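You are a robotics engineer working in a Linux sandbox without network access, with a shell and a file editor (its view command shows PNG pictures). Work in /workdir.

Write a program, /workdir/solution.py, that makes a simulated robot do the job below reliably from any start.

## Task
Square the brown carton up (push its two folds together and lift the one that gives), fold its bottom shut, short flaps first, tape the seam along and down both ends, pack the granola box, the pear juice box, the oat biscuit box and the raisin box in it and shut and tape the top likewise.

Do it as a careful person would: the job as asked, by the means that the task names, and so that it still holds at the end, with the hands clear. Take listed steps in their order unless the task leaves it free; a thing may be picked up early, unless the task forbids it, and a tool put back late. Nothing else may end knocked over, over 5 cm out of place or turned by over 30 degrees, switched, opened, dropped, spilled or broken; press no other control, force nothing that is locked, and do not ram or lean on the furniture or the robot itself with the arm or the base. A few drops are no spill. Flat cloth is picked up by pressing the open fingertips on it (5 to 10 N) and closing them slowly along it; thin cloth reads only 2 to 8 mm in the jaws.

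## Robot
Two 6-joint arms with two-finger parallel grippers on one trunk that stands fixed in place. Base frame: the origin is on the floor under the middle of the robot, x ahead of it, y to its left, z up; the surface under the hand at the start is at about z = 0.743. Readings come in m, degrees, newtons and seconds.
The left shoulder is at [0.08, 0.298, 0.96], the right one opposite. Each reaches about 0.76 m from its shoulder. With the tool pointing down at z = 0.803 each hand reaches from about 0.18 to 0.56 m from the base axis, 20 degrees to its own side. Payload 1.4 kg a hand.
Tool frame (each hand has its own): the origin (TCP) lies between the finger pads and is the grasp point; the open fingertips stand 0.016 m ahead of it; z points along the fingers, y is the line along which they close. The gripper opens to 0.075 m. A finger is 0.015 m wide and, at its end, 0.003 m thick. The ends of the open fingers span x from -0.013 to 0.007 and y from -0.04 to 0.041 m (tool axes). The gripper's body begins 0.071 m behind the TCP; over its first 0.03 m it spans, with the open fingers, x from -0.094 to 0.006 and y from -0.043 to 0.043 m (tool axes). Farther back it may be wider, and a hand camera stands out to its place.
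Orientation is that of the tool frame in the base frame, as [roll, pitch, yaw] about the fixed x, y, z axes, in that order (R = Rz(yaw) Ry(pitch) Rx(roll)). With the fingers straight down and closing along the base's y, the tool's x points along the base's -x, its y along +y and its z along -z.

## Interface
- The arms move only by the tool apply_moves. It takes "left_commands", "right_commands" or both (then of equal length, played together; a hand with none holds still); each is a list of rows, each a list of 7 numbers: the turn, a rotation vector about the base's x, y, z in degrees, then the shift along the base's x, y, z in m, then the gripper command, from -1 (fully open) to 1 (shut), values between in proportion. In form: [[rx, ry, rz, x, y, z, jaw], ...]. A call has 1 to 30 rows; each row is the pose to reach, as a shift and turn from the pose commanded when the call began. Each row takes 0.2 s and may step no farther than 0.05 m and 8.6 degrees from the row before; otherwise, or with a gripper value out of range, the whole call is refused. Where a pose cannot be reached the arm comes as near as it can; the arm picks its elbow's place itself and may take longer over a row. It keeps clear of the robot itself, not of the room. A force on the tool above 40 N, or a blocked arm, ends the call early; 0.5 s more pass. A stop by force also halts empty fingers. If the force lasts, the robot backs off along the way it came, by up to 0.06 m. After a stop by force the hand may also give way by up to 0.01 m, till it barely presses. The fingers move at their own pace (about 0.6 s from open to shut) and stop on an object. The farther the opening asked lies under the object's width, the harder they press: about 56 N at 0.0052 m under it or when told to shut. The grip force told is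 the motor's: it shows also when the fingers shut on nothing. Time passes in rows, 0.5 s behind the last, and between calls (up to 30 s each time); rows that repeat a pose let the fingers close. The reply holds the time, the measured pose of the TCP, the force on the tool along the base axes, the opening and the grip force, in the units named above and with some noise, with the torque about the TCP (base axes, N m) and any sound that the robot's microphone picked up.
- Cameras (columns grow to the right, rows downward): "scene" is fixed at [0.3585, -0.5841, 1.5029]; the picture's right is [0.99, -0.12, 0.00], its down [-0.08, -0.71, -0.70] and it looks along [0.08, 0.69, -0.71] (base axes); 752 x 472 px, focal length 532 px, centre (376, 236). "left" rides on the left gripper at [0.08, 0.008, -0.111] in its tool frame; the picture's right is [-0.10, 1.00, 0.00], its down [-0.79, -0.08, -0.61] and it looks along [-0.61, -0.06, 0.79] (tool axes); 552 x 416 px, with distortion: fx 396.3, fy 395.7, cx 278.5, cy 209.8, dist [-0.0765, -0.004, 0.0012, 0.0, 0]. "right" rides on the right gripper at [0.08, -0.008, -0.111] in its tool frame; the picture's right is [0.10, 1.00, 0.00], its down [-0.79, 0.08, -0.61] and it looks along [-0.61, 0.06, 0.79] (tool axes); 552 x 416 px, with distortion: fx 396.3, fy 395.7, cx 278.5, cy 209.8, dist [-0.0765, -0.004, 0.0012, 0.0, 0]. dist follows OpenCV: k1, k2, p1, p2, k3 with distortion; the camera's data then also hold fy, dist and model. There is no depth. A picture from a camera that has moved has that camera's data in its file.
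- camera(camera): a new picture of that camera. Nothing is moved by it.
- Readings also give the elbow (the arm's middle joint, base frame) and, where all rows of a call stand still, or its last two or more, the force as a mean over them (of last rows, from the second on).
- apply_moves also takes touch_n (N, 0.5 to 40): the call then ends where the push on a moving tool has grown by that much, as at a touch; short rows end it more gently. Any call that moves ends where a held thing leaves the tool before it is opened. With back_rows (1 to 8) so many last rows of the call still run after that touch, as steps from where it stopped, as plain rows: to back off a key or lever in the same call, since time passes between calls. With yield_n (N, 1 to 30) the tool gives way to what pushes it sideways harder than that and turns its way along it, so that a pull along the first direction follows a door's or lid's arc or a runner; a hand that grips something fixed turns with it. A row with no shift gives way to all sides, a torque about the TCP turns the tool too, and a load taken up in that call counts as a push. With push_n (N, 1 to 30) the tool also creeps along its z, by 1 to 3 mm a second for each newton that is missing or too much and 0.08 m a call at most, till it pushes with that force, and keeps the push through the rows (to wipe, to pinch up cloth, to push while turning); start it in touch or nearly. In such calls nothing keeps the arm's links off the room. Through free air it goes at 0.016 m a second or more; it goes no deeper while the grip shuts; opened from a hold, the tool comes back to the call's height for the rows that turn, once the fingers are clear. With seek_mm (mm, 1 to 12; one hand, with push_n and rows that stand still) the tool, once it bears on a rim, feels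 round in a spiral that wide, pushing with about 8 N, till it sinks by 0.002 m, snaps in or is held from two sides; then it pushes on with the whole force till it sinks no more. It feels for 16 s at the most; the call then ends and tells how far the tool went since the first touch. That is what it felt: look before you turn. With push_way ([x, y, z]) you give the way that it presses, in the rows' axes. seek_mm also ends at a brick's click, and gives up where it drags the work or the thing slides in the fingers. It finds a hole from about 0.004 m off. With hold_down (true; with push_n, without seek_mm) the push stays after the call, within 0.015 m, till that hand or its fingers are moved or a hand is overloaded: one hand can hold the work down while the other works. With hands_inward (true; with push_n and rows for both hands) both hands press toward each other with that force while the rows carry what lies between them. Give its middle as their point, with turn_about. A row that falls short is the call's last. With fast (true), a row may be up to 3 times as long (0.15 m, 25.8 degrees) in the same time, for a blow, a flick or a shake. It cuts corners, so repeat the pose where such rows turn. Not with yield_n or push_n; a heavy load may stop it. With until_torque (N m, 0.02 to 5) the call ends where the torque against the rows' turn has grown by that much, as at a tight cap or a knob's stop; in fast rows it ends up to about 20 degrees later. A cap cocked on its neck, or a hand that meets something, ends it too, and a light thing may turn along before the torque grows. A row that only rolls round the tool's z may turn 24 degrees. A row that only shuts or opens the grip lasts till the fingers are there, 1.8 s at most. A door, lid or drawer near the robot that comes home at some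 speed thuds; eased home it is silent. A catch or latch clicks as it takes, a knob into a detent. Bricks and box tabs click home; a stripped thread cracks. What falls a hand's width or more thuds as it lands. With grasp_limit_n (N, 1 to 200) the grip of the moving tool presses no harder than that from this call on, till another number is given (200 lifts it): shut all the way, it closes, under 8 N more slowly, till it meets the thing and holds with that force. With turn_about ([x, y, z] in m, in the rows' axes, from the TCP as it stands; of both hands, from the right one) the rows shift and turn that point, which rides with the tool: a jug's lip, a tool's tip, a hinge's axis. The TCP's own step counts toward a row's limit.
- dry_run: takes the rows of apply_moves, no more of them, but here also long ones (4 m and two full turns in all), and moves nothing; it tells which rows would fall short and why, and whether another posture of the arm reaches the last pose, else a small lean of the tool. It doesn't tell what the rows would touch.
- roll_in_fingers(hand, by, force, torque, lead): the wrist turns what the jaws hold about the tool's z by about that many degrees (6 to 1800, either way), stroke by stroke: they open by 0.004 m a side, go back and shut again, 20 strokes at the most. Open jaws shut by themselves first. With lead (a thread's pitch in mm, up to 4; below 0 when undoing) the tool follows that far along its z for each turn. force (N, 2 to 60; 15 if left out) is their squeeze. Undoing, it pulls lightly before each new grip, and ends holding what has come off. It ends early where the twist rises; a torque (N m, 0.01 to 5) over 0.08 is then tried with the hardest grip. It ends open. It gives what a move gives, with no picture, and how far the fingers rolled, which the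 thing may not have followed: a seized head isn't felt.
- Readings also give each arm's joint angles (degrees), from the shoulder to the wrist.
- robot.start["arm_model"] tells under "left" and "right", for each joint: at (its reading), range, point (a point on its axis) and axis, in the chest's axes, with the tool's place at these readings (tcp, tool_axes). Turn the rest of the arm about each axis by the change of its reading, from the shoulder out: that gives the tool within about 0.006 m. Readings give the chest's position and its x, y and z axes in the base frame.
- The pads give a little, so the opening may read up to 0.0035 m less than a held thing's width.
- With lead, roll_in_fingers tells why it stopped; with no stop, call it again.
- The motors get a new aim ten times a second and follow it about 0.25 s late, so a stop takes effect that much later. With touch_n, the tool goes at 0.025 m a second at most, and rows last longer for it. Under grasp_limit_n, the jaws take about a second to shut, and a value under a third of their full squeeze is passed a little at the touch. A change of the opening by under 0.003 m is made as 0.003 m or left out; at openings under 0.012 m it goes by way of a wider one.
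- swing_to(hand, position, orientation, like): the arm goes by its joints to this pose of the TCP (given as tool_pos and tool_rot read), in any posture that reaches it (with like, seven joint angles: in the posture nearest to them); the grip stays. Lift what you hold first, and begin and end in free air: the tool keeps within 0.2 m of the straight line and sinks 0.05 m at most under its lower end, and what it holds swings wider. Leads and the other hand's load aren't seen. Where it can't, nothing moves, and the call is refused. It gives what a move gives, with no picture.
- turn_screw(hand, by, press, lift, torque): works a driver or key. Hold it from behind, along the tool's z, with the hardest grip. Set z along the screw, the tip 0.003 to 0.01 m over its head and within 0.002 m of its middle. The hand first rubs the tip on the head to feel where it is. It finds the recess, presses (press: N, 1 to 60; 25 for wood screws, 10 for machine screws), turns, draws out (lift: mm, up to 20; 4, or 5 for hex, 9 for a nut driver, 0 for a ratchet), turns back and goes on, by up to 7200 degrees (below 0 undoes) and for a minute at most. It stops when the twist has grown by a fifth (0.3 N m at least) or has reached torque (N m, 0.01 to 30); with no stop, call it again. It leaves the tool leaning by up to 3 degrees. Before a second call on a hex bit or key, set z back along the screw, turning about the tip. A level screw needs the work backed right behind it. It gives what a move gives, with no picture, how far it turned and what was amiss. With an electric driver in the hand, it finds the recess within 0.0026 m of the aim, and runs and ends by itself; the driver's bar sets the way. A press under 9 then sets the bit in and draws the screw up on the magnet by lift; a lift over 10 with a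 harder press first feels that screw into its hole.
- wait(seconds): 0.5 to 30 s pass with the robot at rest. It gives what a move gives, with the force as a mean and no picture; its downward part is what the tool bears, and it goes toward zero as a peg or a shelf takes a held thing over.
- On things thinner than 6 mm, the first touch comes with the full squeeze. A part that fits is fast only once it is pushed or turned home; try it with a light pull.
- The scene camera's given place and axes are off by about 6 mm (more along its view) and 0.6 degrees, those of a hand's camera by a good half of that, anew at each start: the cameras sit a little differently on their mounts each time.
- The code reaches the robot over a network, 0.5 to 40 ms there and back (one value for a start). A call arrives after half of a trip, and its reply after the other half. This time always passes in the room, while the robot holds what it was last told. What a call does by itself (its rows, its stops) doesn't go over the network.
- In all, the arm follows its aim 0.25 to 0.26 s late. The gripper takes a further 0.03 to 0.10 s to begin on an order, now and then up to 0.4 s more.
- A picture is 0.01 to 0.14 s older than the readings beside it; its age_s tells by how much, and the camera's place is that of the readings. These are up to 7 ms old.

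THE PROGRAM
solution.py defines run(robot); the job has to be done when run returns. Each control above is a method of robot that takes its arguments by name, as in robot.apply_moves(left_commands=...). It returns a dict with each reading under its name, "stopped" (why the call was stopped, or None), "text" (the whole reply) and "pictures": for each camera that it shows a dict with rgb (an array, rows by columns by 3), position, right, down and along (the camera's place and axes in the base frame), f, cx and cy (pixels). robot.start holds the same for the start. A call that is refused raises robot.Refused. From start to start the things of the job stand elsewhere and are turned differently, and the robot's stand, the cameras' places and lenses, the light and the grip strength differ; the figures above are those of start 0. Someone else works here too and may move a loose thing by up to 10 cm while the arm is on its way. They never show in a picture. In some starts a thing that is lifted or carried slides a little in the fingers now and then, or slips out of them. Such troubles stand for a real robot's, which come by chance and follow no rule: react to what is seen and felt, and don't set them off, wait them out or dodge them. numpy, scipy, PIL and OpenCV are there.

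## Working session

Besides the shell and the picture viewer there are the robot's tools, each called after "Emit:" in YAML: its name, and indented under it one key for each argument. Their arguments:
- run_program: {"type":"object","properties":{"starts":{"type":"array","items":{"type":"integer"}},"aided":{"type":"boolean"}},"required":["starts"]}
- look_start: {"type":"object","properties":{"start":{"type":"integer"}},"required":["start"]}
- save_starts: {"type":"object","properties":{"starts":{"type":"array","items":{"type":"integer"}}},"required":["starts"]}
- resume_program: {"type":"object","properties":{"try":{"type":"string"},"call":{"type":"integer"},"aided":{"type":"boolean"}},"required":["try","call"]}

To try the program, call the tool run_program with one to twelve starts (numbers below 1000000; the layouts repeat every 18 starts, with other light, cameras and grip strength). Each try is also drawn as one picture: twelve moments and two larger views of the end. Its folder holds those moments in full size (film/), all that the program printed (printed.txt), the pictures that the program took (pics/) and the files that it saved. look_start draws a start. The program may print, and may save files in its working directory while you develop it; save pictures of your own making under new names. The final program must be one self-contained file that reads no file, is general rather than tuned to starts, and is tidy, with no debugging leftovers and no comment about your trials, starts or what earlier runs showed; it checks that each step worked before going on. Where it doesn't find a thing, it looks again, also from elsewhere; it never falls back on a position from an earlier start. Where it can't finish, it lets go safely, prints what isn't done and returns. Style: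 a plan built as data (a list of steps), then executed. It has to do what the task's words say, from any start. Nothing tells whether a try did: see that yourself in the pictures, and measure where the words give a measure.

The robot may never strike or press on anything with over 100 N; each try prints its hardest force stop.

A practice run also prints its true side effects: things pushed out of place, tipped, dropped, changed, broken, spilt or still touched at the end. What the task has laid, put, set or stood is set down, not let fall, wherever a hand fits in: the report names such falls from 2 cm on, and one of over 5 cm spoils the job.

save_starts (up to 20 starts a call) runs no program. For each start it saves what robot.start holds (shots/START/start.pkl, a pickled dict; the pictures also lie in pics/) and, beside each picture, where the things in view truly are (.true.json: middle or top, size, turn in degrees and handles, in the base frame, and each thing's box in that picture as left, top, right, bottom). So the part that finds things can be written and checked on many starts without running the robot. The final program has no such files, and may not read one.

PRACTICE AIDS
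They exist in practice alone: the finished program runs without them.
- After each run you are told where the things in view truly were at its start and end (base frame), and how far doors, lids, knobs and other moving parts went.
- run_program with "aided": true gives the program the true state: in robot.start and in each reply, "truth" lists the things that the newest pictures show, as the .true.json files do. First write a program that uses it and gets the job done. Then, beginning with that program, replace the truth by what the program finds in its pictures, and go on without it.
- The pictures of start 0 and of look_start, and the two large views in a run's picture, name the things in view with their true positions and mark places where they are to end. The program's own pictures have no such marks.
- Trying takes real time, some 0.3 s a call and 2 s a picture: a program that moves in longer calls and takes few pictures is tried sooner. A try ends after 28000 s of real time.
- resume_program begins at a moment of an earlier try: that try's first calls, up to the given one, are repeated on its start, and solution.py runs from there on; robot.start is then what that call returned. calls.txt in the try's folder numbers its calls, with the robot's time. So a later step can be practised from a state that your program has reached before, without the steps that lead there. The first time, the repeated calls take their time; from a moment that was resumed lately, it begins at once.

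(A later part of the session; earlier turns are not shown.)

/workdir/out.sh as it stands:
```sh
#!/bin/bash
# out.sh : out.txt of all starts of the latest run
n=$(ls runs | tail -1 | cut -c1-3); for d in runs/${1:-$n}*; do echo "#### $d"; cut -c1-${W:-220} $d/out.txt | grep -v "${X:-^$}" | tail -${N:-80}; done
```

```bash
cd /workdir && W=250 ./out.sh
```

```text
#### runs/065_start14
0.014176347849064087 [array([ 0.449, -0.858, -0.25 ]), array([ 0.708,  0.656, -0.262])]
 l [-20 155 102] [ 19 155 170] F[ 0 -2  0] r [  14 -153  170] [ -14 -153   97] F[1 1 1] [('', [-86, -2, 134]), ('right wall', [3, -122, 134])]
 l [-22 125  99] [ 17 125 166] F[  3 -13   0] r [  10 -123  169] [ -17 -124   96] F[ 3 11  0] [('', [-85, 0, 134]), ('right wall', [4, -121, 134])]
 l [-23 125 117] [ 19 125 183] F[  1 -11   0] r [  16 -124  196] [ -11 -124  123] F[ 2 11 -2] [('', [-81, -4, 151]), ('right wall', [13, -120, 147])]
 l [-28 124 138] [ 24 123 195] F[ 0 -8  0] r [  22 -124  209] [ -17 -125  142] F[ 2 11 -3] [('', [-83, -4, 134]), ('right wall', [10, -121, 134])]
 l [-37 123 153] [ 28 122 196] F[ 0 -7  1] r [  31 -125  211] [ -23 -126  155] F[ 2 11 -3] [('', [-83, -6, 134]), ('right wall', [11, -122, 134])]
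 l [-39 123 161] [ 36 121 183] F[ 0 -7  1] r [  39 -125  194] [ -30 -126  158] F[ 0 11 -3] [('', [-83, -6, 134]), ('right wall', [11, -122, 134])]
 l [-34 122 175] [ 44 120 177] F[-1 -8 -3] r [  41 -126  163] [ -36 -126  151] F[ 0 12 -4] [('', [-75, -4, 134]), ('right wall', [15, -124, 134])]
 l [-29 122 177] [ 47 119 158] F[-2 -8 -6] r [  41 -127  129] [ -37 -125  139] F[-1 12 -4] [('', [-75, -1, 134]), ('right wall', [11, -124, 134])]
 l [-32 125 131] [ 36 123  94] F[-1 -8 -2] r [  39 -125   92] [ -35 -124  116] F[-1 10 -2] [('', [-76, -1, 134]), ('right wall', [14, -122, 134])]
 l [-33 125 112] [ 34 124  73] F[ 0 -9 -1] r [  39 -124   74] [ -35 -124  100] F[-1 10 -3] [('', [-76, -1, 134]), ('right wall', [14, -121, 134])]
== mark end 374.9 cpu 1
```

```bash
cd /workdir && wc -l src/*.py dev/*.py
```

```text
   116 src/a_geometry.py
   343 src/b_arm.py
   193 src/c_view.py
   271 src/d_things.py
   100 src/e_carton.py
   143 src/f_bench.py
    97 src/g_shift.py
    95 src/h_square.py
   109 src/i_fold.py
    97 src/j_handle.py
    88 src/k_tape.py
    89 src/l_boxes.py
    45 src/m_station.py
   132 src/n_pack.py
   171 dev/base0.py
    21 dev/draw.py
    19 dev/e1.py
    20 dev/e10.py
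    21 dev/e11.py
    22 dev/e2.py
    40 dev/e3.py
    18 dev/e4.py
    11 dev/e5.py
    22 dev/e6.py
    12 dev/e7.py
    26 dev/e8.py
    14 dev/e9.py
    39 dev/f1.py
    15 dev/f2.py
    53 dev/f3.py
    20 dev/f4.py
    14 dev/f5.py
    24 dev/f6.py
    23 dev/fake.py
    17 dev/g1.py
    14 dev/g2.py
     9 dev/h1.py
     6 dev/h2.py
    10 dev/h3.py
     4 dev/h4.py
    15 dev/h5.py
   136 dev/harness.py
    12 dev/st.py
    23 dev/tools.py
    79 dev/vt.py
  2848 total
```

```bash
cd /workdir && cat src/a_geometry.py src/b_arm.py
```

```text
import copy
import functools
import itertools
import math
from dataclasses import dataclass, field, replace

import cv2
import numpy as np
from scipy import linalg, optimize
from scipy.spatial.transform import Rotation


class Failed(Exception):
    """A step did not work."""


# ---------------------------------------------------------------- geometry
# Lengths are in metres, angles in degrees. Most functions also take whole arrays of candidates.

def vec(*values):
    return np.stack(np.broadcast_arrays(*values), axis=-1).astype(float)


ZERO, EX, EY, UP = vec(0, 0, 0), vec(1, 0, 0), vec(0, 1, 0), vec(0, 0, 1)
LEVEL = EX + EY


def norm(v):
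    return np.linalg.norm(v, axis=-1)


def unit(v):
    return v / np.linalg.norm(v, axis=-1, keepdims=True)


def sin(degrees):
    return np.sin(np.radians(degrees))


def cos(degrees):
    return np.cos(np.radians(degrees))


def angle_of(x, y):
    return np.degrees(np.arctan2(y, x))


def heading(v):
    return angle_of(v[..., 0], v[..., 1])


def direction(degrees):
    return vec(cos(degrees), sin(degrees), 0)


def wrap(degrees, period=360):
    return (degrees + period / 2) % period - period / 2


def about_axis(i, degrees):
    c, s, j, k = cos(degrees), sin(degrees), (i + 1) % 3, (i + 2) % 3
    R = np.zeros(np.shape(c) + (3, 3))
    R[..., i, i], R[..., j, j], R[..., k, k], R[..., k, j], R[..., j, k] = 1, c, c, s, -s
    return R


def Rx(degrees):
    return about_axis(0, degrees)


def Ry(degrees):
    return about_axis(1, degrees)


def Rz(degrees):
    return about_axis(2, degrees)


def slant(azimuth, dip, roll=0):
    """The axes of a tool that points along an azimuth and dips below the horizon."""
    return Rz(azimuth) @ Ry(90 + dip) @ Rz(roll)


def turned(R, v):
    return (R @ v[..., None])[..., 0]


def from_rotvec(degrees):
    return Rotation.from_rotvec(degrees, degrees=True).as_matrix()


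def to_rotvec(R):
    return Rotation.from_matrix(R).as_rotvec(degrees=True)


def combinations(*choices):
    """One flat array for each list of choices, together covering all combinations."""
    return [axis.ravel().astype(float) for axis in np.meshgrid(*choices)]


@dataclass
class Block:
    """A cuboid: its middle, its axes and its edge lengths."""
    centre: np.ndarray
    R: np.ndarray
    size: np.ndarray
    touchable: bool = False       # whether the fingers are meant to come right up to it

    def distance(self, points):
        d = np.abs((points - self.centre) @ self.R) - self.size / 2
        return norm(np.maximum(d, 0)) + np.minimum(d.max(axis=-1), 0)


def distance_to(blocks, points):
    return np.min([block.distance(points) for block in blocks], axis=0, initial=1.0)


# ---------------------------------------------------------------- the arms

SIDE = {'left': 1.0, 'right': -1.0}
OTHER = {'left': 'right', 'right': 'left'}
ARM_BASE = {hand: vec(0.06, 0.3 * side, 0.96) for hand, side in SIDE.items()}
UPPER_ARM, FOREARM, FOREARM_BEND, WRIST = 0.264, 0.2523, 13.76, 0.074
WRIST_TO_TCP = vec(0.044, 0, 0.1665)
Q_MIN, Q_MAX = vec(-148, -88, 20, -88, -88, -118), vec(173, 118, 175, 88, 88, 118)
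SWEEP = vec(8, 7, 6, 4, 3, 2) / 1000               # about how far the hand goes per degree of a joint
STIFFNESS = vec(80, 80, 80, 10, 10, 10)            # N m per radian
FULL_OPENING = 0.075
TIP = vec(-0.003, 0, 0.016)                        # between the fingertips, in the tool frame
CAMERA = vec(0.08, 0, -0.111)
TRUNK = Block(vec(-0.05, 0, 0.766), np.eye(3), vec(0.42, 0.86, 0.22))


def joint_places(hand, q):
    """Shoulder, elbow, both wrist joints and the tool's axes for joint angles q."""
    azimuth, lift, bend, flex, yaw, roll = np.moveaxis(q, -1, 0)
    pitch = lift + bend + flex
    pitches = vec(90, lift, lift + bend - FOREARM_BEND, pitch)[..., None]
    links = (sin(pitches) * direction(azimuth)[..., None, :] + cos(pitches) * UP)
    places = ARM_BASE[hand] + np.cumsum(links * [[0.02], [UPPER_ARM], [FOREARM], [WRIST]], axis=-2)
    return *np.moveaxis(places, -2, 0), Rz(azimuth) @ Ry(pitch) @ Rx(yaw) @ Rz(roll)


def forward(hand, q):
    *_, knuckle, R = joint_places(hand, q)
    return knuckle + R @ WRIST_TO_TCP, R


def inverse(hand, p, R):
    """Joint angles for a tool pose, and how many degrees they stay inside their range."""
    c = p - R @ WRIST_TO_TCP - ARM_BASE[hand]
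    azimuth = heading(c)
    M = Rz(-azimuth) @ R
    yaw = -np.degrees(np.arcsin(np.clip(M[..., 1, 2], -1, 1)))
    pitch = (angle_of(M[..., 2, 2], M[..., 0, 2]) + 30) % 360 - 30
    out, up = norm(c * LEVEL) - 0.02 - WRIST * sin(pitch), c[..., 2] - WRIST * cos(pitch)
    span = np.hypot(out, up)
    bend = np.degrees(np.arccos(np.clip((span ** 2 - UPPER_ARM ** 2 - FOREARM ** 2) / (2 * UPPER_ARM * FOREARM), -1, 1)))
    shoulder = angle_of(up, out) - angle_of(UPPER_ARM + FOREARM * cos(bend), FOREARM * sin(bend))
    elbow = bend + FOREARM_BEND
    q = vec(azimuth, shoulder, elbow, pitch - shoulder - elbow, yaw, angle_of(M[..., 1, 1], M[..., 1, 0]))
    return q, np.minimum(np.minimum(q - Q_MIN, Q_MAX - q).min(axis=-1), (UPPER_ARM + FOREARM - span) * 600)


def lean_for(hand, q, force, point):
    """How far the soft joints must be aimed past q to exert a force at a point of the tool."""
    shoulder, elbow, wrist, knuckle, R = joint_places(hand, q)
    at = knuckle + R @ (WRIST_TO_TCP + point)
    across = Rz(q[0])[:, 1]
    axes = np.array([UP, across, across, across, R @ Rz(-q[5])[:, 0], R[:, 2]])
    places = np.array([ARM_BASE[hand], shoulder, elbow, wrist, knuckle, knuckle])
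    return np.degrees(np.cross(axes, at - places) @ force / STIFFNESS)


def friction(q):
    """The degrees by which each joint trails; the shoulder trails more as the arm reaches out."""
    return vec(0.35, 0.88 + 0.95 * sin(q[1]), 0.95, 0.75, 0.6, 0.5)


def hand_balls(opening):
    """Balls that cover the hand and its camera: x, y, z in the tool frame, radius, and leeway for touching."""
    half = opening / 2
    paired = np.array([(-0.003, half + 0.001, 0.009, 0.007, 0.03), (-0.010, half + 0.003, -0.012, 0.012, 0.014),
                       (-0.020, 0.7 * half + 0.008, -0.038, 0.020, 0.007),
                       (-0.016, 0.021, -0.082, 0.024, 0), (-0.071, 0.021, -0.086, 0.024, 0)])
    single = [(-0.044, 0, -0.125, 0.036, 0), (0.082, 0, -0.122, 0.027, 0), (0.03, 0, -0.13, 0.014, 0)]
    return np.vstack([paired, paired * (1, -1, 1, 1, 1), single])


@dataclass
class Aim:
    """Where a point of the tool is to be, how the tool is turned and what force it exerts there."""
    p: np.ndarray
    R: np.ndarray
    force: np.ndarray = field(default_factory=ZERO.copy)
    point: np.ndarray = field(default_factory=TIP.copy)

    @property
    def tcp(self):
        return self.p - self.R @ self.point

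    def __getitem__(self, index):
        return replace(self, p=self.p[index] if self.p.ndim > 1 else self.p,
                       R=self.R[index] if self.R.ndim > 2 else self.R)

    def shifted(self, by, force=ZERO):
        return replace(self, p=self.p + by, force=force)

    def toward(self, goal, share):
        start = self.tcp + self.R @ goal.point
        return Aim(start + (goal.p - start) * share, from_rotvec(to_rotvec(goal.R @ self.R.T) * share) @ self.R,
                   self.force + (goal.force - self.force) * share, goal.point)

    def rows_to(self, goal, step, turn):
        shift, angle = norm(goal.p - self.tcp - self.R @ goal.point), norm(to_rotvec(goal.R @ self.R.T))
        return max(1, math.ceil(max(shift / step, angle / turn, norm(goal.force - self.force) / 4) - 1e-6))


class Arm:
    """What is known of one arm: its aim, its last command and what it carries."""

    def __init__(self, hand):
        self.hand = hand
        self.opening = FULL_OPENING
        self.twist = np.eye(3)                     # from the tool's axes as read to the real ones
        self.aim = self.q = self.command = self.drag = self.trim = None
        self.weight = self.weight_at = self.load_balls = None
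        self.carry()

    def start_from(self, p, R):
        self.command, self.aim = Aim(p, R, point=ZERO), Aim(p, R @ self.twist, point=ZERO)
        self.q = inverse(self.hand, p, R)[0]
        self.drag, self.trim = np.zeros(6), np.zeros(6)

    def carry(self, weight=0.0, weight_at=ZERO, balls=()):
        self.weight, self.weight_at, self.load_balls = weight, weight_at, np.reshape(balls, (-1, 5))

    def balls(self, q, opening=None):
        """Centres, radii and leeways of the balls that cover the arm; the last eight are its links."""
        tool = np.vstack([hand_balls(self.opening if opening is None else opening), self.load_balls])
        shoulder, elbow, wrist, knuckle, R = joint_places(self.hand, q)
        links = [knuckle, *(wrist + (elbow - wrist) * k for k in (0, 0.25, 0.5, 0.75, 1)),
                 *(elbow + (shoulder - elbow) * k for k in (0.3, 0.6))]
        on_tool = knuckle[..., None, :] + (tool[:, :3] @ self.twist.T + WRIST_TO_TCP) @ np.swapaxes(R, -1, -2)
        return (np.concatenate([on_tool, np.stack(links, axis=-2)], axis=-2),
                np.r_[tool[:, 3], 0.05, 0.045, 0.04, 0.04, 0.045, 0.055, 0.045, 0.045], np.r_[tool[:, 4], np.zeros(8)])

    def joints(self, aim):
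        return inverse(self.hand, aim.tcp, aim.R @ self.twist.T)

    def aim_at(self, q):
        p, R = forward(self.hand, q)
        return Aim(p, R @ self.twist, point=ZERO)

    def solve(self, aim):
        """Joint angles for an aim; at the end of the arm's reach the tool may lean a little."""
        def miss(angles):
            got = self.aim_at(angles)
            return np.r_[(got.p + got.R @ aim.point - aim.p) / 0.004, to_rotvec(got.R @ aim.R.T) / 15]

        q, slack = self.joints(aim)
        if slack < 2:
            low, high = Q_MIN + vec(2, 2, 12, 2, 2, 2), Q_MAX - 2
            q = optimize.least_squares(miss, np.clip(q, low + 0.01, high - 0.01), bounds=(low, high), max_nfev=20).x
            if norm(miss(q)) > 1:
                raise Failed(f'the {self.hand} hand cannot reach {aim.p.round(3)}')
        return q

    def commands(self, path, joints):
        """Poses to command so that the soft, sticky joints follow a path of aims."""
        result = []
        for aim, q, ahead in zip(path, joints, joints[1:] + joints[-1:]):
            self.drag = np.clip(self.drag + 6 * (q - self.q), -friction(q), friction(q))
            self.aim, self.q = aim, q
            lean = lean_for(self.hand, q, aim.force, aim.point) + lean_for(self.hand, q, self.weight * UP, self.weight_at)
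            lead = (ahead - q) * (0, 0, 0, 0.6, 0.6, 0.6)
            target = np.clip(q + self.drag + self.trim + lean + lead, Q_MIN + 1, Q_MAX - 1)
            self.command = Aim(*forward(self.hand, target), point=ZERO)
            result.append(self.command)
        return result


class Robot:
    """Moves both arms along lines, with forces, and round obstacles."""

    def __init__(self, api):
        self.api = api
        self.reply = api.start
        self.heard = ''
        self.random = np.random.default_rng(0)
        self.arms = {hand: Arm(hand) for hand in SIDE}
        for hand, arm in self.arms.items():
            arm.start_from(*self.reading(hand))

    def reading(self, hand):
        R = Rotation.from_euler('xyz', self.reply[hand + '_tool_rot'], degrees=True).as_matrix()
        return vec(*self.reply[hand + '_tool_pos']), R

    def place(self, hand):
        """Where the aimed point of a tool has got to."""
        (p, R), arm = self.reading(hand), self.arms[hand]
        return p + R @ arm.twist @ arm.aim.point

    def aim(self, hand):
        return self.arms[hand].aim

    def opening(self, hand):
        return self.reply[hand + '_opening']

    def picture(self, camera):
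        return self.api.camera(camera=camera)['pictures'][camera]

    def play(self, paths, rest=1, **options):
        """Follow one aim a row with each hand in paths; raises Failed where the robot stops short."""
        count = max(map(len, paths.values())) + rest
        paths = {hand: path + path[-1:] * (count - len(path)) for hand, path in paths.items()}
        joints = {hand: [self.arms[hand].solve(aim) for aim in path] for hand, path in paths.items()}
        marks = {hand: [self.arms[hand].command] + self.arms[hand].commands(paths[hand], joints[hand]) for hand in paths}
        rows = {hand: [] for hand in paths}
        for i in range(count):
            parts = max(m[i].rows_to(m[i + 1], 0.048, 8.4) for m in marks.values())
            for hand, m in marks.items():
                rows[hand] += [m[i].toward(m[i + 1], (k + 1) / parts) for k in range(parts)]
        for first in range(0, max(map(len, rows.values())), 30):
            call = {}
            for hand in paths:
                origin = rows[hand][first - 1] if first else marks[hand][0]
                jaw = 1 - 2 * self.arms[hand].opening / FULL_OPENING
                call[hand + '_commands'] = [np.r_[to_rotvec(row.R @ origin.R.T), row.p - origin.p, jaw].tolist()
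                                            for row in rows[hand][first:first + 30]]
            self.reply = self.api.apply_moves(**call, **options)
            self.heard += ''.join(line for line in self.reply['text'].splitlines() if 'heard' in line)
            if self.reply['stopped'] or 'out of reach' in self.reply['text']:
                reason = self.reply['stopped'] or 'a pose was out of reach'
                self.take_bearings()
                raise Failed(f'the arms stopped short: {reason}')

    def take_bearings(self):
        """After a stop, make the measured poses the commanded ones."""
        for hand, arm in self.arms.items():
            arm.start_from(*self.reading(hand))
            try:
                self.reply = self.api.swing_to(hand=hand, position=self.reply[hand + '_tool_pos'],
                                               orientation=self.reply[hand + '_tool_rot'])
            except self.api.Refused:
                pass

    def move(self, step=0.035, turn=7.0, rest=1, **routes):
        """Go on straight lines through one aim or a list of aims per hand; the hands keep in step."""
        routes = {hand: [self.aim(hand)] + (r if isinstance(r, list) else [r]) for hand, r in routes.items()}
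        legs = max(map(len, routes.values()))
        routes = {hand: r + r[-1:] * (legs - len(r)) for hand, r in routes.items()}
        paths = {hand: [] for hand in routes}
        for i in range(legs - 1):
            count = max(r[i].rows_to(r[i + 1], step, turn) for r in routes.values())
            for hand, r in routes.items():
                paths[hand] += [r[i].toward(r[i + 1], (k + 1) / count) for k in range(count)]
        self.play(paths, rest)

    def follow(self, stages, **pace):
        """Move through a list of stages, each with one aim per hand."""
        self.move(**pace, **{hand: [stage[hand] for stage in stages] for hand in stages[0]})

    def grip(self, limit=200, **openings):
        for hand, opening in openings.items():
            self.arms[hand].opening = opening
        self.play({hand: [self.aim(hand)] for hand in openings}, rest=3, grasp_limit_n=limit)

    def wait(self, seconds):
        self.reply = self.api.wait(seconds=seconds)

    def stiffen(self, *hands, gain=0.6):
        """From now on, make up for part of what the joints miss of their aim."""
        for hand in hands:
            arm, most = self.arms[hand], vec(2, 2, 2, 6, 6, 3)
            miss = arm.q - inverse(hand, *self.reading(hand))[0]
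            arm.trim = np.clip(arm.trim + gain * miss * (miss * arm.drag > 0), -most, most)
            arm.drag = np.clip(arm.drag + 4 * miss, -friction(arm.q), friction(arm.q))

    def relax(self, *hands):
        for hand in hands:
            self.arms[hand].trim = np.zeros(6)

    def settle(self, *hands):
        """Bring tools that hang in free air right to their aims."""
        self.stiffen(*hands, gain=0.9)
        self.play({hand: [self.aim(hand)] for hand in hands})

    def apart(self, left, right):
        """The least distance between the arms, for joint angles of both."""
        (a, a_radii, _), (b, b_radii, _) = self.arms['left'].balls(left), self.arms['right'].balls(right)
        return np.min(norm(a[..., None, :] - b[..., None, :, :]) - b_radii - a_radii[:, None], axis=(-1, -2))

    def room(self, hand, q, obstacles, other=None, opening=None, touching=False):
        """An arm's least distance from the obstacles, the robot's body and the other arm at angles `other`."""
        centres, radii, leeway = self.arms[hand].balls(q, opening)
        foot = Block(ARM_BASE[hand] - 0.03 * UP, np.eye(3), vec(0.13, 0.13, 0.16))
        gaps = [block.distance(centres) - radii + leeway * (touching and block.touchable) for block in [TRUNK, *obstacles]]
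        gap = np.minimum(np.min(gaps, axis=(0, -1)), (foot.distance(centres) - radii)[..., :-6].min(axis=-1))
        return gap if other is None else np.minimum(gap, self.apart(**{hand: q, OTHER[hand]: other}) - 0.01)

    def comfort(self, hand, stages, opening=None):
        """How much room and reach candidates have to spare; a stage is (aims, obstacles[, the other arm's angles])."""
        solved = [self.arms[hand].joints(stage[0]) for stage in stages]
        spare = np.atleast_1d(0.002 * np.min(np.broadcast_arrays(*[slack for _, slack in solved]), axis=0))
        for (q, _), (_, *around) in zip(solved, stages):
            fit = spare > 0
            q = np.broadcast_to(q, (len(spare), 6))[fit]
            spare[fit] = np.minimum(spare[fit], self.room(hand, q, *around, opening=opening, touching=True))
        return spare

    def route(self, hand, goal, obstacles, other, clearance=0.025):
        """Joint angles that lead to the goal with room to spare, by way of up to two corners."""
        start = self.arms[hand].q
        at_start, at_goal = self.room(hand, np.array([start, goal]), obstacles, other) - 0.003

        def clear(a, b):
            q = np.linspace(a, b, int(norm((b - a) * SWEEP) / 0.015) + 2)
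            needed = np.minimum(at_start + 0.1 * norm((q - start) * SWEEP), at_goal + 0.1 * norm((q - goal) * SWEEP))
            return np.all(self.room(hand, q, obstacles, other) >= np.minimum(needed, clearance))

        if clear(start, goal):
            return [start, goal]
        scatter = self.random.normal(0, (0.6, 0.6, 0.7, 1, 1, 1), (1200, 6)) * np.linspace(8, 70, 1200)[:, None]
        corners = np.clip(start + (goal - start) * self.random.uniform(size=(1200, 1)) + scatter,
                          Q_MIN + (50, 30, 18, 4, 4, 4), Q_MAX - (80, 20, 14, 4, 4, 4))
        from_start, from_goal = [], [goal]
        for q in corners[self.room(hand, corners, obstacles, other) > clearance]:
            if clear(start, q):
                from_start.append(q)
                for corner in from_goal[:8]:
                    if clear(q, corner):
                        return [start, q, corner, goal]
            elif clear(q, goal):
                from_goal.append(q)
                for corner in from_start[:8]:
                    if clear(corner, q):
                        return [start, corner, q, goal]
        raise Failed(f'the {hand} arm finds no free way')

    def travel(self, obstacles, opening=None, pace=1.0, **goals):
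        """Go to aims through free air: both hands at once where they stay apart, else in the order given."""
        ends, ways = {hand: arm.q for hand, arm in self.arms.items()}, {}
        for hand, goal in goals.items():
            arm = self.arms[hand]
            final = arm.opening if opening is None else opening
            arm.opening, ends[hand] = max(arm.opening, final), arm.solve(goal)
            corners = self.route(hand, ends[hand], obstacles, ends[OTHER[hand]])
            arm.opening = final
            counts = np.ceil(np.max(np.abs(np.diff(corners, axis=0)) / (5, 6, 7, 7, 7, 8), axis=1) / pace).astype(int)
            ways[hand] = np.vstack([np.linspace(a, b, n, endpoint=False) for a, b, n in zip(corners, corners[1:], counts)]
                                   + [ends[hand]])
        self.relax(*goals)
        rows = np.arange(max(map(len, ways.values())))
        at_once = len(ways) < 2 or self.apart(**{h: q[np.minimum(rows, len(q) - 1)] for h, q in ways.items()}).min() > 0.04
        paths = {hand: [self.arms[hand].aim_at(q) for q in way[1:-1]] + [goals[hand]] for hand, way in ways.items()}
        for group in [paths] if at_once else [{hand: path} for hand, path in paths.items()]:
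            self.play(group)
```

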